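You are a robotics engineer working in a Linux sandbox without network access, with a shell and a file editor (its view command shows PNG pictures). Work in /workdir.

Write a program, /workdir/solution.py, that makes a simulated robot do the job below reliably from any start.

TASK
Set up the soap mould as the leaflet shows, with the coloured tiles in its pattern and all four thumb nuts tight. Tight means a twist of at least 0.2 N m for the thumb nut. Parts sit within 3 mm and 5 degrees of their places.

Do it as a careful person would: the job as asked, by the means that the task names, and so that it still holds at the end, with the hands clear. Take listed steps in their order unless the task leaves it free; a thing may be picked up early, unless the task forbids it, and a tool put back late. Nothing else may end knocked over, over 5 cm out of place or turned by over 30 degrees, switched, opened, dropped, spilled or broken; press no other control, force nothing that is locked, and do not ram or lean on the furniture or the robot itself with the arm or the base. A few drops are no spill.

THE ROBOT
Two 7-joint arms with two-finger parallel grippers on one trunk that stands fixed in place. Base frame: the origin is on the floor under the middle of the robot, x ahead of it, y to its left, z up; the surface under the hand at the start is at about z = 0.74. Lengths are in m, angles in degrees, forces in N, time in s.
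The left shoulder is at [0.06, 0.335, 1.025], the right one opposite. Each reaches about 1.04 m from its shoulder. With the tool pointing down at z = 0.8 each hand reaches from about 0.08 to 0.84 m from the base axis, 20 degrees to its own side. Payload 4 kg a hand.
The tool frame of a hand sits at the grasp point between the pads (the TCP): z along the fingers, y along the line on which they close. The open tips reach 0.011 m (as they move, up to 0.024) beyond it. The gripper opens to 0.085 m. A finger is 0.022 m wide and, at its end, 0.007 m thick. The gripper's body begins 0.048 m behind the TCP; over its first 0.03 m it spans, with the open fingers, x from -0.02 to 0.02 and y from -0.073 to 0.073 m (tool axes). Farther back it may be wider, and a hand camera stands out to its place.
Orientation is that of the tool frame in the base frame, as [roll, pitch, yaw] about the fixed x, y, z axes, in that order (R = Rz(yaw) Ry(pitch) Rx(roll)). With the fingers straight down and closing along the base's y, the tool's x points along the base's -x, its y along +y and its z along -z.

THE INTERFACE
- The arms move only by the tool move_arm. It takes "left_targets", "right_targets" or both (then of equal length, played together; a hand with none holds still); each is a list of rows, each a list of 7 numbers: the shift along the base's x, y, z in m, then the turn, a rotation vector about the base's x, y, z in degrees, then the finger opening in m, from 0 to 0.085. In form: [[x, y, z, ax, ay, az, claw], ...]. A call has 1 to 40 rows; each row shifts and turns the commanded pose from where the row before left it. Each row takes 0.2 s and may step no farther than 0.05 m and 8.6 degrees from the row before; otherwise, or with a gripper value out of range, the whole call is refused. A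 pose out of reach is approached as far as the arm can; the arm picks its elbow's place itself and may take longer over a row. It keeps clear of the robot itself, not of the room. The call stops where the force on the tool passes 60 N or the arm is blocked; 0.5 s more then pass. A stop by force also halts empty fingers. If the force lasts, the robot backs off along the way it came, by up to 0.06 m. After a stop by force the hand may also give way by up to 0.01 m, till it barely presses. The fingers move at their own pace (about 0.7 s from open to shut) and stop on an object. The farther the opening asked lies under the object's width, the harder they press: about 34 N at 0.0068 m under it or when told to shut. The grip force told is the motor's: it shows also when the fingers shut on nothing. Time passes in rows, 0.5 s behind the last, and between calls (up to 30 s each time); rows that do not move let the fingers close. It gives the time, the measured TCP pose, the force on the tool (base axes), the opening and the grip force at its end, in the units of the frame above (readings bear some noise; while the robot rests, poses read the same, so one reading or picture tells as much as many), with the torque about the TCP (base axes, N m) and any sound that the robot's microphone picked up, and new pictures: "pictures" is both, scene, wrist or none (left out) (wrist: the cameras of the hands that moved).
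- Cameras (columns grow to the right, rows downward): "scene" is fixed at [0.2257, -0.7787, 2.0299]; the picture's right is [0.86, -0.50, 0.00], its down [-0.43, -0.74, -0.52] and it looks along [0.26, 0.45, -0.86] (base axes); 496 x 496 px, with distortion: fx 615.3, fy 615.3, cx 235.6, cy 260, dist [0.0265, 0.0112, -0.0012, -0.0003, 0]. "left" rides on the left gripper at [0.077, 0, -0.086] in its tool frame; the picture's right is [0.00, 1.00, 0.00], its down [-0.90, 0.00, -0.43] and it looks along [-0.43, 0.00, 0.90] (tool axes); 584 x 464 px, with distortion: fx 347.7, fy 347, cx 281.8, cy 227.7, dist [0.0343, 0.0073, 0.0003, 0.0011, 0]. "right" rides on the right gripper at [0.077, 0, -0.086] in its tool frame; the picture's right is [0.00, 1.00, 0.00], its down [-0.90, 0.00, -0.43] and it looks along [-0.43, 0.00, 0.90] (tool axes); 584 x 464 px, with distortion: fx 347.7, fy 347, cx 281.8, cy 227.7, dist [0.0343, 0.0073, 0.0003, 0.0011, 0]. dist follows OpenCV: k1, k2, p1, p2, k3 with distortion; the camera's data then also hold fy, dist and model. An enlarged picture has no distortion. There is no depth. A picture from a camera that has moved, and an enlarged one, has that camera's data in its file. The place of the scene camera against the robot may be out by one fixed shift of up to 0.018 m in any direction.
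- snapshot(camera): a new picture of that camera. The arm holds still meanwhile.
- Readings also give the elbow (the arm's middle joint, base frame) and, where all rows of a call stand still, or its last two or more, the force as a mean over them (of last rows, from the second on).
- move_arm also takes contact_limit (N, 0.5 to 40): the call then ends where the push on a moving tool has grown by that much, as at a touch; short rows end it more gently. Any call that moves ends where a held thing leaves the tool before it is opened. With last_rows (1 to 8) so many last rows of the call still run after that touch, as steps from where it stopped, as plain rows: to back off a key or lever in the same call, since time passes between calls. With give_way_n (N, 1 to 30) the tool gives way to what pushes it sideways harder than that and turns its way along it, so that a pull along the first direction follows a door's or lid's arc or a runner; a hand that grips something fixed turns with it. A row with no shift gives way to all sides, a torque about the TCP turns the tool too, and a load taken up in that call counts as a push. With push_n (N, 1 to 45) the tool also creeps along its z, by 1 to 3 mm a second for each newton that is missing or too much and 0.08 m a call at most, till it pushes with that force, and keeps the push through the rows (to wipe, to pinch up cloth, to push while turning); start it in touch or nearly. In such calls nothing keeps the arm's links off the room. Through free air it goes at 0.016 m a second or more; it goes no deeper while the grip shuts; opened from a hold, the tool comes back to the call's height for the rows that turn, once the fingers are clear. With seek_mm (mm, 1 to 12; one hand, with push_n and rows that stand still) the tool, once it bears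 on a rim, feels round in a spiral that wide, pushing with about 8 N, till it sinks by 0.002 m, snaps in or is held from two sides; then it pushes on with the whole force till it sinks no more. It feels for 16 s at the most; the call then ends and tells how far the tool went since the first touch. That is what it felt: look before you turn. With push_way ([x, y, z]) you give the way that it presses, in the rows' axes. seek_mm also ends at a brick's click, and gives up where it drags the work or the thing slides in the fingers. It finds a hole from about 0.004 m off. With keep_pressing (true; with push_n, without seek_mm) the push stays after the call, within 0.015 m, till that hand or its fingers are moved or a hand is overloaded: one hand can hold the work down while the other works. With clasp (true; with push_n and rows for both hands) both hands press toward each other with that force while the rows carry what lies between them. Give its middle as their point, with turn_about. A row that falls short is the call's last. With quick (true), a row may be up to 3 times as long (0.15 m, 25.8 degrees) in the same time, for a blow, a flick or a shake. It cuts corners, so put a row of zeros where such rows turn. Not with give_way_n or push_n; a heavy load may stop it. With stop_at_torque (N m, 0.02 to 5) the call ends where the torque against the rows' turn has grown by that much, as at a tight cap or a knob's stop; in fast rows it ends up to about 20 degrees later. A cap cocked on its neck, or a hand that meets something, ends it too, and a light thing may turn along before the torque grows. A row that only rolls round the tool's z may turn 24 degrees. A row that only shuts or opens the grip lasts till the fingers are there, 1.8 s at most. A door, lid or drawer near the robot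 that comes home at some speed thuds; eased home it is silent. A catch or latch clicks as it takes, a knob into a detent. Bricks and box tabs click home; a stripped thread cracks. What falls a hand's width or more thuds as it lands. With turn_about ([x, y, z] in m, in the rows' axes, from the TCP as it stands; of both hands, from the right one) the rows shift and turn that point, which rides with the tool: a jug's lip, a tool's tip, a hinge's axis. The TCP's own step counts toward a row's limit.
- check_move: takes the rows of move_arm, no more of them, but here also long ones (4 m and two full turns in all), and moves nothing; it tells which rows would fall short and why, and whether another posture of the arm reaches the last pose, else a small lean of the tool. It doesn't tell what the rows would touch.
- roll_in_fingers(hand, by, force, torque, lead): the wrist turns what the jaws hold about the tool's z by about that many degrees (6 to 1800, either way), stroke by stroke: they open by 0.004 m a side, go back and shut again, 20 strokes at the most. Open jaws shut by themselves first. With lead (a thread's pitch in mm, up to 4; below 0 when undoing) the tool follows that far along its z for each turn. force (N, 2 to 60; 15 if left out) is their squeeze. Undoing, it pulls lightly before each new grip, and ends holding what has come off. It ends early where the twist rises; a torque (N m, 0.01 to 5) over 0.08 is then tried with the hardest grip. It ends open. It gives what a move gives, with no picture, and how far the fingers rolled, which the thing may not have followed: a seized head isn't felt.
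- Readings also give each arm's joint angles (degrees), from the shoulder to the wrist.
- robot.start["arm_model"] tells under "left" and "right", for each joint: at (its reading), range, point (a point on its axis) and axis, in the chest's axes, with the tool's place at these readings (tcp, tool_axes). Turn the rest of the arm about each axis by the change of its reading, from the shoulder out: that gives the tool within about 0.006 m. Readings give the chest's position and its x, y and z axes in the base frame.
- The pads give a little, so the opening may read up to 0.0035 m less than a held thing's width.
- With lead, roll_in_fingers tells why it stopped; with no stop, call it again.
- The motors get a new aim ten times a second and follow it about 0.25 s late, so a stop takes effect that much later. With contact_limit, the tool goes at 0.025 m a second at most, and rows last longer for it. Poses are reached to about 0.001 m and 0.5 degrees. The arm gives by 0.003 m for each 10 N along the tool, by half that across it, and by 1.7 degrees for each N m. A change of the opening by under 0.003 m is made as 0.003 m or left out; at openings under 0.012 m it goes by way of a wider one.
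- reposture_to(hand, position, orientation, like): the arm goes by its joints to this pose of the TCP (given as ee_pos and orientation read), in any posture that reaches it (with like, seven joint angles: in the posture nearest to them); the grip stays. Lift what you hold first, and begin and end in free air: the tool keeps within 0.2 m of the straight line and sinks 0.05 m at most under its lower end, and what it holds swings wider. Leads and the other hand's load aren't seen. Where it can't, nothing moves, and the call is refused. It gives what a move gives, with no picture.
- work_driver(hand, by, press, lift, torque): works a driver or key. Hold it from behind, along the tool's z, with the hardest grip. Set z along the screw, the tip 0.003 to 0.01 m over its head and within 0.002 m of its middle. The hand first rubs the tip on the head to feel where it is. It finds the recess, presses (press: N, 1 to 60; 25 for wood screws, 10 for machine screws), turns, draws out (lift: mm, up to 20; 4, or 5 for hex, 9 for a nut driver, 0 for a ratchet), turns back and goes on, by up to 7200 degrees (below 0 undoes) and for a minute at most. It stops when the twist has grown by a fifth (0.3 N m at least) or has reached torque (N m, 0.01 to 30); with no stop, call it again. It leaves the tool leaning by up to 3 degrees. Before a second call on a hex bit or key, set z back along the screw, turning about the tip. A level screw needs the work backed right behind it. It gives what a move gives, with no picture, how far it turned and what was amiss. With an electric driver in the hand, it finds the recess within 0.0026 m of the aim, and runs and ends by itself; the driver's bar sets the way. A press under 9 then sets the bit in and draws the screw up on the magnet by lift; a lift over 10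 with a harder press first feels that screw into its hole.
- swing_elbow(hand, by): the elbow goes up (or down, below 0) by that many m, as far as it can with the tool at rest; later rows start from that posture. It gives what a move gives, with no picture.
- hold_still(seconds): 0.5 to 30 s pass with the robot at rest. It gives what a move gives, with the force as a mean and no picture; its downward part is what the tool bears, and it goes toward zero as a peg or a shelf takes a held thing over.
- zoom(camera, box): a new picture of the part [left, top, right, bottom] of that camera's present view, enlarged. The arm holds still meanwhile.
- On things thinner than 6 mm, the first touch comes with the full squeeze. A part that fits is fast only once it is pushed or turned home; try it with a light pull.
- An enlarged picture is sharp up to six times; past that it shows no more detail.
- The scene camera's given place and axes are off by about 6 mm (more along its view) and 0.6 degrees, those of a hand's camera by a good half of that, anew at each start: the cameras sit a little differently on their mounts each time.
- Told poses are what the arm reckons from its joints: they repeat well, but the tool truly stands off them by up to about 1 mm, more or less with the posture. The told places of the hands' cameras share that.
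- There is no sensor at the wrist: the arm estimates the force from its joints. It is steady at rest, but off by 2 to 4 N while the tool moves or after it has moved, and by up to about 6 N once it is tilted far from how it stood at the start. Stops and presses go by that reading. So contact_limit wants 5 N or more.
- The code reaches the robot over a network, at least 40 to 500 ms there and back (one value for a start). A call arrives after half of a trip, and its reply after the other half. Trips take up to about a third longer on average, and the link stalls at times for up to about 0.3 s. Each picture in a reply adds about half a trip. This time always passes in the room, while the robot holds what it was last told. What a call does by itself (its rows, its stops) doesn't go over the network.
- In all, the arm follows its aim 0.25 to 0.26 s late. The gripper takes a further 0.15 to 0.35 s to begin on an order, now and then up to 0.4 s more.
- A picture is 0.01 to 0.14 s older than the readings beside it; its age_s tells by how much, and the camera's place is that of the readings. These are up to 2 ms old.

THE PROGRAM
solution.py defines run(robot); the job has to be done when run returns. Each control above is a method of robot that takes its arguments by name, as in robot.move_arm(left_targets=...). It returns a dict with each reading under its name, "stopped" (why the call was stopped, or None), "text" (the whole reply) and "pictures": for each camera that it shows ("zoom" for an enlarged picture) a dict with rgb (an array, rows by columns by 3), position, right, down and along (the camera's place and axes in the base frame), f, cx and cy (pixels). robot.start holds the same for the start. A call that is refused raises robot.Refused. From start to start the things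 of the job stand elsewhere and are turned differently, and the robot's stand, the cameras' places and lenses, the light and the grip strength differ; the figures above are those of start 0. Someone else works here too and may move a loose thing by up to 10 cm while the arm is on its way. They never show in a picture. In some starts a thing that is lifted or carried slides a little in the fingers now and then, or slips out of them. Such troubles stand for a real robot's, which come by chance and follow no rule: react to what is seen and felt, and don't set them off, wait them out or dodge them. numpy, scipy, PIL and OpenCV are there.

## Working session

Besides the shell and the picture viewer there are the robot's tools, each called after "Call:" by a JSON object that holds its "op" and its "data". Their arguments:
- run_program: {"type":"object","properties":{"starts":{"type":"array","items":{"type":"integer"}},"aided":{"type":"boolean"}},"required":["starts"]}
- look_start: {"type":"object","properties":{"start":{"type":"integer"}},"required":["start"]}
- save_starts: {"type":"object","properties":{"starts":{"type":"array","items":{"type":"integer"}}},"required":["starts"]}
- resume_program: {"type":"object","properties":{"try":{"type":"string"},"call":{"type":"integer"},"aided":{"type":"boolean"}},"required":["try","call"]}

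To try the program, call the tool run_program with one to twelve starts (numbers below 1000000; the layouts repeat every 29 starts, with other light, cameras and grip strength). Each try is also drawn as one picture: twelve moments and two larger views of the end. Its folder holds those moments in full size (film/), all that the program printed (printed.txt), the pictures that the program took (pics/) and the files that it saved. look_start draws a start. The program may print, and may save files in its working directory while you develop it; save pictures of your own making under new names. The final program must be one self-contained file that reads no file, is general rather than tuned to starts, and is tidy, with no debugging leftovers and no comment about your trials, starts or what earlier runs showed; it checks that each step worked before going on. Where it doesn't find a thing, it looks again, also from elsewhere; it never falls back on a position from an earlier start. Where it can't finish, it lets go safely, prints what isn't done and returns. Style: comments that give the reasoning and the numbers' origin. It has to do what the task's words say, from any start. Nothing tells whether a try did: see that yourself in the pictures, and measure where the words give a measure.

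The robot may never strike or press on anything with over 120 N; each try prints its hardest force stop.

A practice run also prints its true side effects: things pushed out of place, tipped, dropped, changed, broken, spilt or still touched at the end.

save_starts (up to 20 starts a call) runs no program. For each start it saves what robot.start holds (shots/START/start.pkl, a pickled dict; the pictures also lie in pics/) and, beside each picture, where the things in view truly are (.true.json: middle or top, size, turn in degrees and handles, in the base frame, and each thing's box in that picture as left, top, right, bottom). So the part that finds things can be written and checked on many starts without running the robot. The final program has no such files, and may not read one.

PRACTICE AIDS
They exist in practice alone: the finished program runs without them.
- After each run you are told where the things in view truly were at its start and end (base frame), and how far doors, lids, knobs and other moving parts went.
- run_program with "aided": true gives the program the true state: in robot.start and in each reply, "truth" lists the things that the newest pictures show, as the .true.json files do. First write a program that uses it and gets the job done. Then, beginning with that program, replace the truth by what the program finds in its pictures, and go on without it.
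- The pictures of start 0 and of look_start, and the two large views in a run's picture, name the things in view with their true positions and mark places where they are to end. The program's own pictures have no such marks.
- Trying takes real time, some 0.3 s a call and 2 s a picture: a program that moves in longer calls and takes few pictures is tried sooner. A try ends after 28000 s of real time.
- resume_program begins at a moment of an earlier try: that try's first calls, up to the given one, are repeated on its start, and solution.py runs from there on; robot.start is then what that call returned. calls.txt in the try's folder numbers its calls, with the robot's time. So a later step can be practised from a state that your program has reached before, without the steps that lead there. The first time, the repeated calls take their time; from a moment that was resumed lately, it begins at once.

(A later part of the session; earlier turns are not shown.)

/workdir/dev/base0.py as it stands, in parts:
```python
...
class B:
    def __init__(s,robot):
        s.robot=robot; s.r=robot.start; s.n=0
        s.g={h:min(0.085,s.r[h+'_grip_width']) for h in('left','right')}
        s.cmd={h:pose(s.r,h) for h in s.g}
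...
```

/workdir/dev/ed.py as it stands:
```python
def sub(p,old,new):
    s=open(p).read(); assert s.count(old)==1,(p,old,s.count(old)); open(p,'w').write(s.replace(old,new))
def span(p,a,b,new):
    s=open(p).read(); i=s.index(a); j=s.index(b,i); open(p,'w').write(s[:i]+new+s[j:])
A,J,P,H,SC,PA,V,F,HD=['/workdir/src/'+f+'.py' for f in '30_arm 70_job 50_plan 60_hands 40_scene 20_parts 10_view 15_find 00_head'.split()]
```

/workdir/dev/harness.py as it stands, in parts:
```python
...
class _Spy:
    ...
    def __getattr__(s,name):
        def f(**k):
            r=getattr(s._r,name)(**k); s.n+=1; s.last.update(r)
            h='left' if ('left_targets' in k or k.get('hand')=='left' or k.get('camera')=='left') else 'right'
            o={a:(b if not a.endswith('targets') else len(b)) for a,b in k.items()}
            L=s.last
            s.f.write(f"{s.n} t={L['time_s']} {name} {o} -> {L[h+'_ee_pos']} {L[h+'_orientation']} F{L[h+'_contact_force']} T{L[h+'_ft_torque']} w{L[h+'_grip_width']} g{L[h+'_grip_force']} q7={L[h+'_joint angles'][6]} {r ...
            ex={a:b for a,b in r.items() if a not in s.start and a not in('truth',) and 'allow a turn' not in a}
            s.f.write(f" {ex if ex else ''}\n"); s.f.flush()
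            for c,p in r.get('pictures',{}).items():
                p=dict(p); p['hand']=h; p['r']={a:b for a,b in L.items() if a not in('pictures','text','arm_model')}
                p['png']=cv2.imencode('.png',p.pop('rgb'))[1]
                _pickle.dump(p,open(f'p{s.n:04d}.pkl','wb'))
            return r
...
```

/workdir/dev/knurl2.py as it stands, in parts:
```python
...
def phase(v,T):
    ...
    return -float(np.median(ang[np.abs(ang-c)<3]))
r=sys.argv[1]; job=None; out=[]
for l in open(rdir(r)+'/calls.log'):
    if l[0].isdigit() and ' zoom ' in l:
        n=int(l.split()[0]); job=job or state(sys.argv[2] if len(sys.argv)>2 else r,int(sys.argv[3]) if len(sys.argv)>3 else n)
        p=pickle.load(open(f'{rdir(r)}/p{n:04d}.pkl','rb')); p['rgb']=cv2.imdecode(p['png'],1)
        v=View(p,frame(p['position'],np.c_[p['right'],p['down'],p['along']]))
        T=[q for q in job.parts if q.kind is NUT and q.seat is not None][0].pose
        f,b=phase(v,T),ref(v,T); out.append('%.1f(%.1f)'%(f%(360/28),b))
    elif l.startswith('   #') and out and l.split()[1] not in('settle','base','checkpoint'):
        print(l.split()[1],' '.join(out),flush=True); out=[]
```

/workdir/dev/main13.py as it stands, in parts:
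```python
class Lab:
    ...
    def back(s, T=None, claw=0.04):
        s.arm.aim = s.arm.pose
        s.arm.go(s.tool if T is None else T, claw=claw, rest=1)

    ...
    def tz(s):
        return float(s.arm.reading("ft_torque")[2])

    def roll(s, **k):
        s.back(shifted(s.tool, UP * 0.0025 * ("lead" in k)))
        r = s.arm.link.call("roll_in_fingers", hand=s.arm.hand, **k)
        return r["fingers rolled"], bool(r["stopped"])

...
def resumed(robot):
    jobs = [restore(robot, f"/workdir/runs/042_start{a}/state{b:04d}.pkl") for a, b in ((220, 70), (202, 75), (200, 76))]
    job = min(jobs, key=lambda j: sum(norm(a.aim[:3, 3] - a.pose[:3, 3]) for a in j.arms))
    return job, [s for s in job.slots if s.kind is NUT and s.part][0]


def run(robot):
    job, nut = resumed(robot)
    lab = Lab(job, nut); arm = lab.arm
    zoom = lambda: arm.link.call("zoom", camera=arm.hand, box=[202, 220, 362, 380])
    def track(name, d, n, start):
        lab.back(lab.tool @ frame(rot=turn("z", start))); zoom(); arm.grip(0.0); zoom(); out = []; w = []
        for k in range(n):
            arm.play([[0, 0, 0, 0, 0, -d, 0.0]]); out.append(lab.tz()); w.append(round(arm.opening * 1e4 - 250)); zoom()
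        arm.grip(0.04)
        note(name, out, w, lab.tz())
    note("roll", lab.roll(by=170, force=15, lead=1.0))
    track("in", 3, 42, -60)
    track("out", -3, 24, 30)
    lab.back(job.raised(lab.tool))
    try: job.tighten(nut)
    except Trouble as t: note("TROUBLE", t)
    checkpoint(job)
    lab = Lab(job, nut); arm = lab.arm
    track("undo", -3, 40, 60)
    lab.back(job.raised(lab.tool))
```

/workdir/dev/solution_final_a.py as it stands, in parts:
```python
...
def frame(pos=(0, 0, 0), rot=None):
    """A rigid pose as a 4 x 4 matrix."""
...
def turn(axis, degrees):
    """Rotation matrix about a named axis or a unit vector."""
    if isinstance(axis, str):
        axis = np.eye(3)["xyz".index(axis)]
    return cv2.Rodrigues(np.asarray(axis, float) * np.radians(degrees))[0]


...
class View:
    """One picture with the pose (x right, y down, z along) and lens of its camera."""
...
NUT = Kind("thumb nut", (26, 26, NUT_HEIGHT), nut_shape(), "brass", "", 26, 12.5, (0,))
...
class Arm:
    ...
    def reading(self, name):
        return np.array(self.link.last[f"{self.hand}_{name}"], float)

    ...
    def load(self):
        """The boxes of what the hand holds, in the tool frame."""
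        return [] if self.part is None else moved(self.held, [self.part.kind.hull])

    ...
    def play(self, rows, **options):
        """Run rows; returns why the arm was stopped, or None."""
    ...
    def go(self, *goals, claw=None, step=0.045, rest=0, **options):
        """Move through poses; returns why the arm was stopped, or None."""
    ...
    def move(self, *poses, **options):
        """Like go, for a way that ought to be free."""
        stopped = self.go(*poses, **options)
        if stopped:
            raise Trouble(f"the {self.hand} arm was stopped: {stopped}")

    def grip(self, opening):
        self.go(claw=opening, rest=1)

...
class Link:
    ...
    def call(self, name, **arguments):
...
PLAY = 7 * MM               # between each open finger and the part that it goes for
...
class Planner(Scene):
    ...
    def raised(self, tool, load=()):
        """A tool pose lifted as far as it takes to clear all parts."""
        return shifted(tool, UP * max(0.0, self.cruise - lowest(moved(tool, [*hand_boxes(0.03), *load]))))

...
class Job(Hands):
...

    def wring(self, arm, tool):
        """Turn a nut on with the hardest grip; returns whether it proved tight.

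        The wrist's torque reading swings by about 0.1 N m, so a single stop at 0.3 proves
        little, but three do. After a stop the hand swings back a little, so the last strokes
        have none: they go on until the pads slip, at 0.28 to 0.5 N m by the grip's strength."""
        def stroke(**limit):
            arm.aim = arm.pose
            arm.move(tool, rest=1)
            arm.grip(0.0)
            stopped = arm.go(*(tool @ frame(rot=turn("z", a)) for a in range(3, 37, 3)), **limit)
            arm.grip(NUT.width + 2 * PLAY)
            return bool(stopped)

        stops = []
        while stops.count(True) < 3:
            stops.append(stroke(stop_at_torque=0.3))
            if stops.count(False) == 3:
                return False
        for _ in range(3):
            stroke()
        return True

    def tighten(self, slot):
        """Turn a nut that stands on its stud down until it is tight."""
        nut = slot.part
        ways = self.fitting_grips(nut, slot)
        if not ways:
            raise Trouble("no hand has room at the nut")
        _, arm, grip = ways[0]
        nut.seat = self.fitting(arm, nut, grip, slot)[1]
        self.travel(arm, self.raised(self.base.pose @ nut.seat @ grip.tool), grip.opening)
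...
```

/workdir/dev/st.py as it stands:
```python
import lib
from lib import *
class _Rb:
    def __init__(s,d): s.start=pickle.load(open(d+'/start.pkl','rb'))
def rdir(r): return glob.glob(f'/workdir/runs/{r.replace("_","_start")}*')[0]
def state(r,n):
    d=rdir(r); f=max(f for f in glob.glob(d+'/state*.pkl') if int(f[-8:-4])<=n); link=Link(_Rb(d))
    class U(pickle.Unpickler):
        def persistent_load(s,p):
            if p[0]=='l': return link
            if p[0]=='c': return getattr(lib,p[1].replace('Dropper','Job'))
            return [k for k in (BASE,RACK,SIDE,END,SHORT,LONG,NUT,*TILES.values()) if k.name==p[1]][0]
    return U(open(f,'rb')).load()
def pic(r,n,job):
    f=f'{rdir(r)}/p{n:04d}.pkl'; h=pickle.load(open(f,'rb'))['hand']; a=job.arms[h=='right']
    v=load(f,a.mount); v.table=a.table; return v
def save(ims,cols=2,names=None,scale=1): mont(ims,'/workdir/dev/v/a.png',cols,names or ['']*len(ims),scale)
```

```bash
cd /workdir && dev/fin; cd dev; cat > knurl3.py <<'EOF'
import re
src=open('knurl2.py').read(); exec(src[:src.index('r=sys.argv[1]')])
r=sys.argv[1]; job=state(sys.argv[2],int(sys.argv[3])); out=[]; P=360/28
T=[q for q in job.parts if q.kind is NUT and q.seat is not None][0].pose
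for l in open(rdir(r)+'/calls.log'):
    if l[0].isdigit() and ' zoom ' in l:
        n=int(l.split()[0])
        p=pickle.load(open(f'{rdir(r)}/p{n:04d}.pkl','rb')); p['rgb']=cv2.imdecode(p['png'],1)
        v=View(p,frame(p['position'],np.c_[p['right'],p['down'],p['along']]))
        out.append((phase(v,T),p['r'][p['hand']+'_ft_torque'][2],p['r'][p['hand']+'_grip_width']))
    elif l.startswith('   #') and l.split()[1] not in('settle','base','checkpoint'):
        if out:
            a,t,w=np.array(out).T; a=np.unwrap(a,period=P)
            print(l.split()[1],'first %.1f'%a[0],' '.join('%.1f:%d'%(x-a[0],round(y*100)) for x,y in zip(a,t)),flush=True); out=[]
        else: print(l.strip()[:70])
EOF
export OMP_NUM_THREADS=1; python knurl3.py 043_200 042_200 76 > /tmp/k1 2>&1 & python knurl3.py 044_220 042_220 70 > /tmp/k2 2>&1; wait; cat /tmp/k1; echo; cat /tmp/k2
```

```text
# roll (170.0, False)
in first 3.7 0.0:-10 -0.0:-6 3.0:-3 5.7:-5 8.9:12 12.0:-17 15.0:-15 18.1:-2 21.0:1 24.2:-17 27.2:-2 30.1:2 33.0:2 35.9:-1 38.4:7 41.0:23 43.1:32 43.4:12 43.5:14 43.9:0 43.8:2 43.9:10 44.1:9 45.2:31 47.2:37 49.3:45 51.1:44 52.1:21 52.5:30 52.7:25 52.7:-8 52.8:-31 53.1:1 52.8:2 53.0:6 52.9:18 53.3:32 53.6:26 54.2:2 54.5:29 54.7:15 54.9:2 54.9:-7 54.9:8
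out first -5.5 0.0:-18 -0.2:-9 -0.4:-31 -0.5:-34 -0.8:-15 -0.8:-30 -1.0:-36 -1.3:-34 -1.8:-46 -4.6:-33 -7.4:-35 -10.5:-35 -13.6:-34 -16.7:-34 -19.8:-31 -22.8:-21 -25.7:-25 -28.8:-17 -32.0:-8 -35.3:-8 -38.1:-11 -41.3:-9 -44.1:-1 -47.3:-6 -50.3:-11 -53.2:-15
# ===== tighten left
# grip 0.0256 [-0.31, -0.42, -0.29, 0.1, -0.2, 0.03]
# rolled 59.0 True [0.44, -0.12, -2.99, 0.09, 0.11, 11.53]
# stroke {'stop_at_torque': 0.3} True
# stroke {'stop_at_torque': 0.3} True
# stroke {'stop_at_torque': 0.3} True
# stroke {} False
# stroke {} False
# stroke {} False
# elbow [49.1, 39.4, -4.6, 69.0, 2.1, 86.6, 66.4] [51.94, 39.74, 0.0, 
# seated thumb nut [0.82, -0.22, -0.25, 0.0, 0.0, 0.0] 1.0 149
undo first -6.1 0.0:-14 0.0:-24 -0.2:-31 -0.5:-24 -0.7:-22 -0.7:-20 -1.0:-18 -1.1:-30 -1.5:-37 -4.4:-40 -7.2:-46 -10.3:-28 -13.1:-26 -16.6:-10 -19.7:-6 -22.6:-15 -25.9:-11 -28.8:-21 -32.0:-14 -35.0:-17 -38.0:-9 -41.2:-4 -44.1:-19 -47.1:-12 -50.0:-17 -53.0:-11 -56.4:-5 -59.0:-5 -62.0:-3 -64.8:-1 -68.1:-21 -71.3:-22 -74.2:-9 -77.3:-12 -80.4:-17 -83.4:-20 -86.5:-17 -89.4:-22 -92.5:-25 -95.5:-19 -98.5:-15 -101.2:-5
# real time 507.07

# roll (170.0, False)
in first -3.8 0.0:2 0.1:1 3.2:7 6.0:2 8.9:3 12.1:-6 15.2:-9 18.1:3 20.9:9 24.2:9 27.0:-3 30.1:-6 33.1:8 36.0:15 38.8:26 40.7:23 40.8:26 41.0:23 41.0:6 41.0:17 41.0:14 41.1:18 41.9:4 43.7:10 45.4:14 46.5:19 46.7:9 46.8:19 46.9:10 47.0:6 47.0:4 47.0:-4 47.0:-1 47.0:15 47.1:14 47.4:32 47.5:25 47.7:30 47.7:27 47.7:10 47.9:11 47.7:16 47.8:9 47.8:8
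out first 5.5 0.0:-9 -0.0:-12 -0.2:-14 -0.3:-7 -0.5:-8 -0.6:-16 -0.6:-11 -0.7:7 -0.8:-9 -0.9:-25 -1.6:-47 -4.7:-47 -7.5:-21 -10.9:-17 -13.9:-10 -16.8:-6 -19.7:-2 -23.0:11 -25.9:3 -29.1:-6 -31.8:-8 -34.7:1 -37.8:-7 -41.0:5 -44.0:7 -46.9:10
# ===== tighten right
# grip 0.0256 [-0.53, 0.42, 0.51, -0.2, -0.3, -0.0]
# rolled 498.0 False [0.25, -0.02, -2.89, 0.22, 0.39, 158.31]
# rolled 2.0 True [-0.35, 0.01, -2.69, 0.19, 0.26, 162.61]
# stroke {'stop_at_torque': 0.3} True
# stroke {'stop_at_torque': 0.3} False
# stroke {'stop_at_torque': 0.3} True
# stroke {'stop_at_torque': 0.3} True
# stroke {} False
# stroke {} False
# stroke {} False
# seated thumb nut [0.06, 0.2, -0.49, 0.0, 0.0, 0.0] 0.9597 149
undo first -4.1 0.0:-2 -0.1:-4 -0.2:-12 -0.3:-1 -0.4:-1 -0.4:0 -0.4:7 -0.5:-4 -0.6:-23 -1.0:-20 -1.2:-25 -1.4:-10 -1.6:-9 -1.8:-17 -1.9:-7 -1.9:-4 -1.9:-3 -1.9:-5 -2.0:-9 -2.2:-17 -4.8:-9 -7.6:-8 -10.4:-24 -13.8:-14 -16.6:-9 -19.8:-3 -22.9:-9 -26.3:-20 -29.1:-3 -32.3:11 -35.0:8 -38.3:2 -41.1:-9 -44.2:-3 -47.0:-12 -50.2:-7 -53.3:2 -56.4:-10 -59.1:3 -62.2:-2 -65.1:-6 -68.4:-8
# real time 496.35
```

```bash
cd /workdir
cd dev && python - <<'EOF'
from ed import *
span(J,'    def wring(self, arm, tool):','    def tighten(self, slot):','''    def wring(self, arm, tool):
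        """Turn a nut on with the hardest grip; returns whether it proved tight.

        The wrist's torque reading swings by about 0.1 N m, so a single stop at 0.3 proves
        little, but three do. After a stop the hand swings back a little, so the last strokes
        have none: they go on until the pads slip, at 0.28 to 0.5 N m by the grip's strength."""
        def stroke(k, rows, **limit):
            # The pads bite best once in about 30 degrees, and not equally well each time.
            angles = np.linspace(0, 40, rows + 1) - 10 * (k % 3)
            first, *others = (tool @ frame(rot=turn("z", a)) for a in angles)
            arm.aim = arm.pose
            arm.move(first, rest=1)
            arm.grip(0.0)
            stopped = arm.go(*others, **limit)
            squeeze = float(arm.reading("grip_force"))
            arm.grip(NUT.width + 2 * PLAY)
            note("stroke", limit, bool(stopped), rows, squeeze)  #dev
            return bool(stopped), squeeze

        stops = []
        while stops.count(True) < 3:
            if stops.count(False) == 6:
                return False
            stopped, squeeze = stroke(len(stops), 13, stop_at_torque=0.3)
            stops.append(stopped)
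        # Under a steady twist the nut works on by a few degrees, so a weak grip takes its time.
        for k in range(3):
            stroke(k, round(np.interp(squeeze, (25, 37), (160, 13))))
        return True

''')
s=open('main13.py').read()
s=s[:s.index('def run(robot)')]+'''def run(robot):
    global note
    job, nut = resumed(robot)
    lab = Lab(job, nut); arm = lab.arm
    zoom = lambda: arm.link.call("zoom", camera=arm.hand, box=[202, 220, 362, 380])
    step = lambda d: (arm.play([[0, 0, 0, 0, 0, -d, 0.0]]), lab.tz())[1]
    def zig(a, b, n):
        out = []
        for k in range(n):
            t = step(a); zoom(); out.append((t, step(-b)))
        note("zig", out)
    note("roll", lab.roll(by=188, force=15, lead=1.0))
    lab.back(lab.tool @ frame(rot=turn("z", -30))); arm.grip(0.0)
    zig(3, 2, 22); zig(2, 3, 18); zig(3, 2, 56)
    arm.grip(0.04)
    lab.back(job.raised(lab.tool))
    plain = note
    def note(*a):
        if a[0] in ("stroke", "rolled"): zoom()
        plain(*a)
    try: job.tighten(nut)
    except Trouble as t: note("TROUBLE", t)
'''
open('main14.py','w').write(s)
EOF
./mk dev/main14.py
```

```text
(no output)
```

Call:
{"op": "resume_program", "data": {"try": "042_start220", "call": 70}}

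```text
start 220: the program ran to its end; ended at 653 s after 370 calls; force stops 0; side effects: none; picture: runs/045_start220/film.png
truly, at the start (base frame, m): soap mould base middle [0.623, 0.023, 0.772], turned 87.0 degrees; mould tile middle [0.755, -0.291, 0.749], turned 26.0 degrees; mould tile middle [0.737, -0.158, 0.749], turned -89.0 degrees; mould tile middle [0.637, -0.514, 0.749], turned -141.0 degrees; mould tile middle [0.784, 0.119, 0.749], turned -141.0 degrees; mould tile middle [0.599, -0.368, 0.749], turned -161.0 degrees; mould tile middle [0.467, 0.128, 0.749], turned 39.0 degrees; mould tile middle [0.5, -0.447, 0.749], turned -44.0 degrees; mould tile middle [0.848, -0.375, 0.749], turned 111.0 degrees; grooved side middle [0.544, 0.448, 0.76], turned 94.0 degrees; grooved side middle [0.455, 0.336, 0.76], turned 81.0 degrees; end board middle [0.815, 0.448, 0.745], turned -87.0 degrees; end board middle [0.734, 0.488, 0.76], turned 83.0 degrees; short divider middle [0.757, 0.308, 0.768], turned 4.0 degrees; short divider middle [0.76, 0.266, 0.768], turned 4.0 degrees; short divider middle [0.763, 0.224, 0.768], turned 4.0 degrees
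truly, at the end (base frame, m): soap mould base middle [0.623, 0.022, 0.772], turned 87.0 degrees; mould tile middle [0.737, -0.158, 0.749], turned -89.0 degrees; mould tile middle [0.637, -0.514, 0.749], turned -141.0 degrees; mould tile middle [0.784, 0.119, 0.749], turned -141.0 degrees; mould tile middle [0.599, -0.368, 0.749], turned -161.0 degrees; mould tile middle [0.467, 0.128, 0.749], turned 39.0 degrees; mould tile middle [0.5, -0.447, 0.749], turned -44.0 degrees; mould tile middle [0.848, -0.375, 0.749], turned 111.0 degrees; grooved side middle [0.544, 0.448, 0.76], turned 94.0 degrees; grooved side middle [0.552, 0.026, 0.775], turned 87.0 degrees; end board middle [0.815, 0.448, 0.745], turned -87.0 degrees; end board middle [0.734, 0.488, 0.76], turned 83.0 degrees; short divider middle [0.757, 0.308, 0.768], turned 4.0 degrees; short divider middle [0.76, 0.266, 0.768], turned 4.0 degrees; short divider middle [0.763, 0.224, 0.768], turned 4.0 degrees; long divider middle [0.661, 0.302, 0.768], turned -86.0 degrees
```

Call:
{"op": "resume_program", "data": {"try": "042_start200", "call": 76}}

```text
start 200: the program ran to its end; ended at 606 s after 344 calls; force stops 0; side effects: none; picture: runs/046_start200/film.png
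truly, at the start (base frame, m): soap mould base middle [0.46, 0.049, 0.772], turned 172.0 degrees; mould tile middle [0.602, -0.113, 0.749], turned 107.0 degrees; mould tile middle [0.26, -0.392, 0.749], turned -90.0 degrees; mould tile middle [0.588, -0.316, 0.749], turned -108.0 degrees; mould tile middle [0.316, -0.25, 0.749], turned 136.0 degrees; mould tile middle [0.429, -0.239, 0.749], turned -57.0 degrees; mould tile middle [0.477, -0.112, 0.749], turned -90.0 degrees; mould tile middle [0.282, -0.141, 0.749], turned -170.0 degrees; mould tile middle [0.374, -0.12, 0.749], turned -109.0 degrees; grooved side middle [0.278, 0.174, 0.76], turned -89.0 degrees; grooved side middle [0.343, 0.395, 0.76], turned -95.0 degrees; end board middle [0.505, 0.485, 0.764], turned 146.0 degrees; end board middle [0.541, 0.38, 0.768], turned -75.0 degrees; short divider middle [0.551, 0.339, 0.768], turned 15.0 degrees; short divider middle [0.562, 0.298, 0.768], turned 15.0 degrees; short divider middle [0.573, 0.258, 0.768], turned 15.0 degrees
truly, at the end (base frame, m): soap mould base middle [0.46, 0.049, 0.772], turned 172.0 degrees; mould tile middle [0.26, -0.392, 0.749], turned -90.0 degrees; mould tile middle [0.588, -0.316, 0.749], turned -108.0 degrees; mould tile middle [0.316, -0.25, 0.749], turned 136.0 degrees; mould tile middle [0.429, -0.239, 0.749], turned -57.0 degrees; mould tile middle [0.477, -0.112, 0.749], turned -90.0 degrees; mould tile middle [0.282, -0.141, 0.749], turned -170.0 degrees; mould tile middle [0.374, -0.12, 0.749], turned -109.0 degrees; grooved side middle [0.45, -0.021, 0.775], turned 172.0 degrees; grooved side middle [0.343, 0.395, 0.76], turned -95.0 degrees; end board middle [0.505, 0.485, 0.764], turned 146.0 degrees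; end board middle [0.541, 0.38, 0.768], turned -75.0 degrees; short divider middle [0.551, 0.339, 0.768], turned 15.0 degrees; short divider middle [0.562, 0.298, 0.768], turned 15.0 degrees; short divider middle [0.573, 0.258, 0.768], turned 15.0 degrees; long divider middle [0.459, 0.315, 0.768], turned -75.0 degrees
```

```bash
cd /workdir; grep -n "def wring" -A75 src/70_job.py; ls; ls dev
```

```text
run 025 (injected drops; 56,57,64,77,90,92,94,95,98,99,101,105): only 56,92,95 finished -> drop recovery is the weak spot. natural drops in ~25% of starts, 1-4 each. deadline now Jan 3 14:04
025 drop outcomes: fell into own seat (77,98,99), on end (94), flat in mould (90,101), wedged on rack (57,105), nut tilted 37deg/wheel (64); rack gets pushed; divider topples 2/8 on set-down. plan: z-buffer masks (floor masked), SO(3) propose, recheck neighbours, seats as candidates, shallow grips, clear parts lying on base first, caged release
## ctx 8
added Scene.locate/review, check_seats, misses, dynamic cruise, shallow grips. dev/t_loc.py (35 drop cases ok), dev/dry2.py (planner on drop cases), t_insp.py. backup dev/src_ctx8a
ctx9: play() empty rows fixed; snag/levelling + lift load check (tested 028), shove (tested 027), dividers come out again for a nut in a compartment (029: 2 of 4 recovered; nut on yellow tile not seen), Job.assemble replaces fill, closed-finger check in taking.
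ctx9: run 030 normal (108-110,131-133,136,116-120): 11/12; 133 last nut out of reach
ctx10: tipped nut check, nut aligned with base in locate, more shove leans (dev/main9 tests them on 030_133)
ctx10: audit() after falls and after the long divider; wall_at/vacate. run 033 = injected drops 140-151
run 033: 4/12 (140,142,145,149). fails: nut on floor 143,144,151; nut unseen 141,150; end board on rack 146; audit/tiles 147; divider in mould ungrippable 148; 62N stop in 140
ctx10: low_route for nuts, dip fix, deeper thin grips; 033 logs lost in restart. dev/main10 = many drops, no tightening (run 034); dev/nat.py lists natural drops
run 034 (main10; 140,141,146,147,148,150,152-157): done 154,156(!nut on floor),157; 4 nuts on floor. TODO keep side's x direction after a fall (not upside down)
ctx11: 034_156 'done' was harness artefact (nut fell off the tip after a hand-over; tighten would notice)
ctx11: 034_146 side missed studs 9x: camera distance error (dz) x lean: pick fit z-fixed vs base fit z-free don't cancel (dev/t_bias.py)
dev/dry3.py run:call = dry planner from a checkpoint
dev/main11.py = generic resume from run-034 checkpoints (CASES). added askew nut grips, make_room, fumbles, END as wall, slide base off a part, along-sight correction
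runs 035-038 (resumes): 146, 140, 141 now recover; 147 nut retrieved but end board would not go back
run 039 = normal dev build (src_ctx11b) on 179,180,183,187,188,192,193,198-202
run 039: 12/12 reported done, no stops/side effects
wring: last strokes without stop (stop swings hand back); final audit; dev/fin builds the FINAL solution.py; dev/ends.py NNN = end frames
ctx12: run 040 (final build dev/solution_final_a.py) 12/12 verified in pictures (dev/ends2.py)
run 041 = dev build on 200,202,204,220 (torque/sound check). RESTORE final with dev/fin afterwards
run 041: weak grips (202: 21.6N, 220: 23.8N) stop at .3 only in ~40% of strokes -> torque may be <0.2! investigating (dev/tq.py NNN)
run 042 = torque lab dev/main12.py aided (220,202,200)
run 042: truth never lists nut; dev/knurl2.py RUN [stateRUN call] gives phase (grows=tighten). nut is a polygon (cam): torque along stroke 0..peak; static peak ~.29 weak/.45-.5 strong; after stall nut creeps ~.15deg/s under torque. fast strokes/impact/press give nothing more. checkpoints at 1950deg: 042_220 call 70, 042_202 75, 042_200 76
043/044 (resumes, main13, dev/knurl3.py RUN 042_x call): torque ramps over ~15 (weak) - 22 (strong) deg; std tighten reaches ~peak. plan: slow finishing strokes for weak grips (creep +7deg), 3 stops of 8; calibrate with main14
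273:    def wring(self, arm, tool):
274-        """Turn a nut on with the hardest grip; returns whether it proved tight.
275-
276-        The wrist's torque reading swings by about 0.1 N m, so a single stop at 0.3 proves
277-        little, but three do. After a stop the hand swings back a little, so the last strokes
278-        have none: they go on until the pads slip, at 0.28 to 0.5 N m by the grip's strength."""
279-        def stroke(k, rows, **limit):
280-            # The pads bite best once in about 30 degrees, and not equally well each time.
281-            angles = np.linspace(0, 40, rows + 1) - 10 * (k % 3)
282-            first, *others = (tool @ frame(rot=turn("z", a)) for a in angles)
283-            arm.aim = arm.pose
284-            arm.move(first, rest=1)
285-            arm.grip(0.0)
286-            stopped = arm.go(*others, **limit)
287-            squeeze = float(arm.reading("grip_force"))
288-            arm.grip(NUT.width + 2 * PLAY)
289-            note("stroke", limit, bool(stopped), rows, squeeze)  #dev
290-            return bool(stopped), squeeze
291-
292-        stops = []
293-        while stops.count(True) < 3:
294-            if stops.count(False) == 6:
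295-                return False
296-            stopped, squeeze = stroke(len(stops), 13, stop_at_torque=0.3)
297-            stops.append(stopped)
298-        # Under a steady twist the nut works on by a few degrees, so a weak grip takes its time.
299-        for k in range(3):
300-            stroke(k, round(np.interp(squeeze, (25, 37), (160, 13))))
301-        return True
302-
303-    def tighten(self, slot):
304-        """Turn a nut that stands on its stud down until it is tight."""
305-        nut = slot.part
306-        ways = self.fitting_grips(nut, slot)
307-        if not ways:
308-            raise Trouble("no hand has room at the nut")
309-        _, arm, grip = ways[0]
310-        nut.seat = self.fitting(arm, nut, grip, slot)[1]
311-        note("===== tighten", arm.hand)  #dev
312-        self.travel(arm, self.raised(self.base.pose @ nut.seat @ grip.tool), grip.opening)
313-        self.sight_base([arm.look()], grown(nut.bulk, 5 * MM))
314-        try:
315-            self.close_on(arm, nut, grip, UP)
316-        except Trouble:
317-            slot.vacate().state = "fallen"
318-            raise
319-        arm.part, nut.state = None, "known"
320-        tool, tight = nut.pose @ grip.tool, False
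321-        arm.grip(grip.opening)
322-        for _ in range(6):
323-            # The hand follows the thread down by up to 2.5 mm, and its tips must stay off the side.
324-            arm.aim = arm.pose
325-            arm.settle(frame(tool[:3, 3] + 0.0025 * UP, leaning(twist_and_lean(arm.pose)[0])), 0.6 * MM)
326-            reply = arm.link.call("roll_in_fingers", hand=arm.hand, by=900, force=15, torque=0.25, lead=1.0)
327-            slot.rolled += reply["fingers rolled"]
328-            note("rolled", reply["fingers rolled"], bool(reply["stopped"]), S(gap(tool, arm.pose)))  #dev
329-            # It takes six turns; after that a weak grip may slip without the rise being felt.
330-            if (reply["stopped"] or slot.rolled > 2400) and (tight := self.wring(arm, tool)):
331-                break
332-        arm.aim = arm.pose
333-        arm.move(self.raised(shifted(arm.aim, UP * 0.06)), rest=1)
334-        slot.done = self.confirm(arm, nut, nut.seat) and tight
335-        if not slot.done:
336-            raise Trouble("the nut is not tight yet")
337-
338-    def recover(self):
339-        """Empty the hands, and find what is not where it was."""
340-        for arm in self.arms:
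341-            arm.untangle()
342-            if arm.part is not None:
343-                self.set_aside(arm)
344-        if self.base.state == "moved":
345-            self.find_base()
346-        while lost := [p for p in self.parts if p.state in ("moved", "fallen")]:
347-            self.doubtful |= lost[0].state == "fallen"
348-            self.check_seats(lost[0], self.find_again(lost[0]))
dev
pics
runs
shots
solution.py
src
start0
Tb.pkl
base0.py
cache
cal.pkl
cal.py
collect.py
data.py
dr.py
drops.py
dry.py
dry2.py
dry3.py
e1.py
e2.py
e3.py
e4.py
e5.py
ed.py
ends.py
ends2.py
ev
fin
fix_r0.npy
geo.py
gt.py
harness.py
ins.py
knurl2.py
knurl3.py
lg
lib.py
liftstat.py
main1.py
main10.py
main11.py
main12.py
main13.py
main14.py
main2.py
main3.py
main4.py
main5.py
main6.py
main7.py
main8.py
main9.py
mk
mont.py
nat.py
old60.py
old60b.py
ov.py
pv.py
solution_final_a.py
src_ctx10a
src_ctx11a
src_ctx11b
src_ctx12a
src_ctx7a
src_ctx8a
src_ctx9a
st.py
stats.py
stats2.py
sum.py
t1.py
t2.py
t_133.py
t_141.py
t_146.py
t_42.py
t_56.py
t_a.py
t_base.py
t_bias.py
t_c64.py
t_cal.py
t_cal2.py
t_cal3.py
t_card.py
t_cls.py
t_col.py
t_div.py
t_drop.py
t_fb.py
t_find.py
t_fing.py
t_fing2.py
t_geo.py
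t_geo2.py
t_gh.py
t_inh.py
t_inh2.py
t_insp.py
t_knurl.py
t_loc.py
t_locv.py
t_nut.py
t_nut2.py
t_nutr.py
t_nutv.py
t_ortho.py
t_q7.py
t_r29.py
t_rack.py
t_s73.py
t_scene.py
t_seat.py
t_sight.py
t_tile.py
t_white.py
t_wood.py
tq.py
unused.py
v
```

```bash
cd /workdir/dev; cat knurl3.py; cat main14.py; OMP_NUM_THREADS=1 python knurl3.py 045_220 042_220 70; OMP_NUM_THREADS=1 python knurl3.py 046_200 042_200 76
```

```text
import re
src=open('knurl2.py').read(); exec(src[:src.index('r=sys.argv[1]')])
r=sys.argv[1]; job=state(sys.argv[2],int(sys.argv[3])); out=[]; P=360/28
T=[q for q in job.parts if q.kind is NUT and q.seat is not None][0].pose
for l in open(rdir(r)+'/calls.log'):
    if l[0].isdigit() and ' zoom ' in l:
        n=int(l.split()[0])
        p=pickle.load(open(f'{rdir(r)}/p{n:04d}.pkl','rb')); p['rgb']=cv2.imdecode(p['png'],1)
        v=View(p,frame(p['position'],np.c_[p['right'],p['down'],p['along']]))
        out.append((phase(v,T),p['r'][p['hand']+'_ft_torque'][2],p['r'][p['hand']+'_grip_width']))
    elif l.startswith('   #') and l.split()[1] not in('settle','base','checkpoint'):
        if out:
            a,t,w=np.array(out).T; a=np.unwrap(a,period=P)
            print(l.split()[1],'first %.1f'%a[0],' '.join('%.1f:%d'%(x-a[0],round(y*100)) for x,y in zip(a,t)),flush=True); out=[]
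        else: print(l.strip()[:70])


class Lab:
    def __init__(s, job, nut):
        s.job, s.nut = job, nut
        part = nut.part
        _, arm, grip = job.fitting_grips(part, nut)[0]
        part.seat = job.fitting(arm, part, grip, nut)[1]
        job.travel(arm, job.raised(job.base.pose @ part.seat @ grip.tool), grip.opening)
        job.sight_base([arm.look()], grown(part.bulk, 5 * MM))
        s.arm, s.tool = arm, job.base.pose @ part.seat @ grip.tool
        s.back()

    def back(s, T=None, claw=0.04):
        s.arm.aim = s.arm.pose
        s.arm.go(s.tool if T is None else T, claw=claw, rest=1)

    def angle(s):
        for name, k in (("zoom", dict(box=[202, 220, 362, 380])), ("snapshot", {})):
            r = s.arm.link.call(name, camera=s.arm.hand, **k)
            near = [t for t in r.get("truth") or [] if "nut" in t["name"] and norm(np.array(t["centre"][:2]) - s.tool[:2, 3]) < 0.02]
            base = [t.get("yaw") for t in r.get("truth") or [] if "base" in t["name"]]
            if near:
                return (near[0].get("yaw", 0), near[0]["centre"][2], *base)

    def tz(s):
        return float(s.arm.reading("ft_torque")[2])

    def roll(s, **k):
        s.back(shifted(s.tool, UP * 0.0025 * ("lead" in k)))
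        r = s.arm.link.call("roll_in_fingers", hand=s.arm.hand, **k)
        return r["fingers rolled"], bool(r["stopped"])

    def steps(s, claw, n, d=1.0, look=0):
        s.back(); s.arm.grip(claw); out = []; angs = []
        for k in range(n):
            s.arm.play([[0, 0, 0, 0, 0, -d, claw]]); out.append(s.tz())
            if look and k % look == look - 1: angs.append((s.angle() or [None])[0])
        s.arm.grip(0.04)
        note("steps", claw, d, "mean", round(np.mean(out[3:]), 3), "sd", round(np.std(out[3:]), 3), out, angs, s.angle())

    def stroke(s, d, n, T=None, **k):
        s.back(T); s.arm.grip(0.0)
        s.arm.play([[0, 0, 0, 0, 0, -d, 0.0]] * n, **k)
        a = s.tz(); s.arm.grip(0.04)
        return round(a - s.tz(), 2), s.angle()


def setup(robot):
    job = Job(robot); job.survey()
    nuts = sorted((s for s in job.slots if s.kind is NUT), key=lambda s: (job.base.pose @ s.seats[0])[0, 3])
    nut = nuts[0]; side = job.slots[8 + int(nut.seats[0][1, 3] < 0)]
    job.shortfall = lambda T: 0
    for slot in (side, nut):
        for _ in range(8):
            if slot.part: break
            try:
                job.recover(); job.doubtful = False
                if not slot.part: job.advance(slot)
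            except Trouble as t: note("TROUBLE", t)
    del job.shortfall
    return job, nut


def resumed(robot):
    jobs = [restore(robot, f"/workdir/runs/042_start{a}/state{b:04d}.pkl") for a, b in ((220, 70), (202, 75), (200, 76))]
    job = min(jobs, key=lambda j: sum(norm(a.aim[:3, 3] - a.pose[:3, 3]) for a in j.arms))
    return job, [s for s in job.slots if s.kind is NUT and s.part][0]


def run(robot):
    global note
    job, nut = resumed(robot)
    lab = Lab(job, nut); arm = lab.arm
    zoom = lambda: arm.link.call("zoom", camera=arm.hand, box=[202, 220, 362, 380])
    step = lambda d: (arm.play([[0, 0, 0, 0, 0, -d, 0.0]]), lab.tz())[1]
    def zig(a, b, n):
        out = []
        for k in range(n):
            t = step(a); zoom(); out.append((t, step(-b)))
        note("zig", out)
    note("roll", lab.roll(by=188, force=15, lead=1.0))
    lab.back(lab.tool @ frame(rot=turn("z", -30))); arm.grip(0.0)
    zig(3, 2, 22); zig(2, 3, 18); zig(3, 2, 56)
    arm.grip(0.04)
    lab.back(job.raised(lab.tool))
    plain = note
    def note(*a):
        if a[0] in ("stroke", "rolled"): zoom()
        plain(*a)
    try: job.tighten(nut)
    except Trouble as t: note("TROUBLE", t)
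# roll (188.0, False)
zig first 4.7 0.0:8 0.8:12 1.6:1 2.6:10 3.3:10 4.1:12 5.0:10 5.9:12 6.1:16 6.7:17 5.9:8 6.5:9 6.9:-4 7.6:1 8.2:1 9.0:-1 9.6:1 10.3:13 11.5:24 12.0:10 13.1:11 13.9:10
zig first 5.5 0.0:6 -1.0:17 -1.9:11 -3.3:14 -4.2:15 -5.1:-3 -6.3:1 -7.2:4 -8.2:-23 -9.1:-13 -10.0:-1 -11.3:17 -12.4:12 -13.4:7 -14.4:5 -15.6:3 -16.4:13 -17.2:12
zig first 0.7 0.0:-5 1.3:-4 2.2:10 3.4:15 4.3:20 5.3:8 6.2:4 7.3:0 8.3:-7 9.3:-7 10.1:-5 11.2:11 12.0:5 13.2:6 14.1:6 14.9:1 15.9:0 16.7:-7 17.7:-7 18.6:-6 19.6:-1 20.4:4 21.4:12 22.2:18 23.1:29 23.8:30 24.4:22 25.1:28 25.7:28 26.5:33 27.1:33 27.5:23 28.2:11 28.8:29 28.9:36 29.2:30 29.3:8 29.5:7 29.6:15 29.7:12 29.8:12 29.9:15 30.0:8 30.1:14 30.2:6 30.1:11 30.0:8 30.0:17 29.9:12 29.8:6 29.6:0 29.5:11 29.3:23 29.1:16 28.9:-3 28.7:-3
# ===== tighten right
# grip 0.0256 [-0.51, 0.29, -0.19, -0.2, 0.1, 0.27]
rolled first 3.3 0.0:-14
stroke first 3.9 0.0:-3
stroke first 5.5 0.0:8
stroke first 6.2 0.0:5
stroke first -6.2 0.0:0
stroke first -5.8 0.0:3
stroke first -5.4 0.0:10
stroke first -5.3 0.0:-1
stroke first -2.4 0.0:-1
stroke first 0.4 0.0:3
stroke first 2.6 0.0:1
# seated thumb nut [0.21, -0.0, -0.86, 0.0, 0.0, 0.0] 0.9796 147
# real time 768.56
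# roll (188.0, False)
zig first -1.4 0.0:3 0.9:2 1.7:-15 2.6:1 2.9:-2 3.6:8 4.1:0 4.5:-2 5.0:-3 5.6:-7 6.4:-5 7.2:-6 8.0:0 8.8:14 9.6:7 10.0:-6 11.1:4 11.8:-4 12.6:12 13.1:-5 13.9:9 15.0:24
zig first 0.5 0.0:6 -1.1:2 -2.0:23 -2.8:14 -3.9:6 -4.9:-6 -6.1:-2 -7.0:-9 -7.8:-23 -9.2:-7 -9.8:-10 -10.9:9 -11.7:14 -13.0:-15 -13.9:2 -14.8:-8 -16.1:-6 -17.1:-4
zig first -3.5 0.0:-14 0.8:-2 2.1:-6 3.1:-11 4.1:-4 5.1:-12 5.8:-2 6.9:-1 7.7:-3 8.8:-3 9.7:-14 11.0:-18 11.8:4 12.4:2 13.5:-12 14.4:-4 15.2:14 16.4:-1 17.2:17 18.4:4 19.1:14 20.4:15 21.2:17 22.1:11 22.7:9 23.8:7 24.2:15 25.1:43 25.8:32 26.6:14 27.3:35 27.9:24 28.7:20 29.5:22 30.1:26 30.6:40 31.2:50 32.2:36 32.7:51 33.4:29 33.8:42 34.4:30 34.6:39 35.0:29 35.4:15 35.7:25 35.8:37 36.1:39 36.3:13 36.3:25 36.5:23 36.4:28 36.4:23 36.5:9 36.2:2 36.2:16
# ===== tighten left
# grip 0.026 [-0.08, -0.45, -0.29, 0.1, -0.2, -0.08]
rolled first 6.2 0.0:-17
stroke first 5.8 0.0:-6
stroke first 5.9 0.0:-11
stroke first 5.9 0.0:-11
stroke first 6.4 0.0:-10
stroke first -5.7 0.0:-18
stroke first -4.5 0.0:-8
# elbow [51.5, 39.3, -0.5, 69.0, 0.1, 86.7, 68.2] [52.13, 39.89, 0.0, 
# seated thumb nut [0.26, 0.13, 0.07, 0.0, 0.0, 0.0] 0.9933 149
# real time 588.39
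```

```bash
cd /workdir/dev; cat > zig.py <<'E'
import re,sys,numpy as np,ast
for r in ('045_start220','046_start200'):
    for l in open(f'/workdir/runs/{r}/calls.log'):
        if l.startswith('   # zig'):
            try:
                v=np.array([float(x) for x in re.findall(r'-?\d+\.\d+(?:e-?\d+)?',l)]).reshape(-1,2)
            except Exception as e: print(e,l[:200]); continue
            t=(v[:,0]-v[:,1])/2
            print(r,len(t),' '.join('%d'%round(100*x) for x in t))
        elif l.startswith('   # stroke') or l.startswith('   # rolled'): print(l.strip())
E
python zig.py
```

```text
045_start220 22 0 5 2 0 3 4 4 2 6 6 6 8 8 3 6 6 2 8 11 8 4 8
045_start220 18 1 11 6 8 10 4 0 8 6 -2 -3 1 4 2 1 -4 2 4
045_start220 56 -2 -3 2 2 6 8 5 2 5 2 -4 2 1 6 4 8 2 4 3 8 12 9 10 11 14 10 16 24 12 19 18 16 12 18 19 16 6 8 8 12 4 10 10 12 10 16 11 11 13 15 10 9 11 12 10 11
# rolled 2.0 True [0.6, 0.54, -2.59, -0.21, 0.19, 8.27]
# stroke {'stop_at_torque': 0.3} True 13 22.9
# stroke {'stop_at_torque': 0.3} False 13 23.1
# stroke {'stop_at_torque': 0.3} False 13 23.0
# stroke {'stop_at_torque': 0.3} False 13 23.0
# stroke {'stop_at_torque': 0.3} False 13 22.8
# stroke {'stop_at_torque': 0.3} True 13 23.0
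# stroke {'stop_at_torque': 0.3} True 13 22.6
# stroke {} False 160 22.7
# stroke {} False 160 23.1
# stroke {} False 160 23.3
046_start200 22 2 7 3 8 0 2 2 7 4 5 6 5 10 14 8 8 10 18 15 10 14 20
046_start200 18 19 4 18 16 7 8 12 3 -1 4 -3 2 12 7 2 4 2 2
046_start200 56 3 0 4 -3 2 0 3 9 1 6 -1 7 11 5 4 2 20 6 18 16 20 18 20 21 18 20 18 31 26 18 26 24 26 16 26 28 30 28 32 20 26 18 26 21 21 20 18 28 9 34 16 24 36 25 12 20
# rolled 1.0 True [-0.18, -0.44, -2.39, 0.0, -0.2, 1.12]
# stroke {'stop_at_torque': 0.3} True 13 44.9
# stroke {'stop_at_torque': 0.3} True 13 44.9
# stroke {'stop_at_torque': 0.3} True 13 44.8
# stroke {} False 13 44.7
# stroke {} False 13 45.3
# stroke {} False 13 44.8
```

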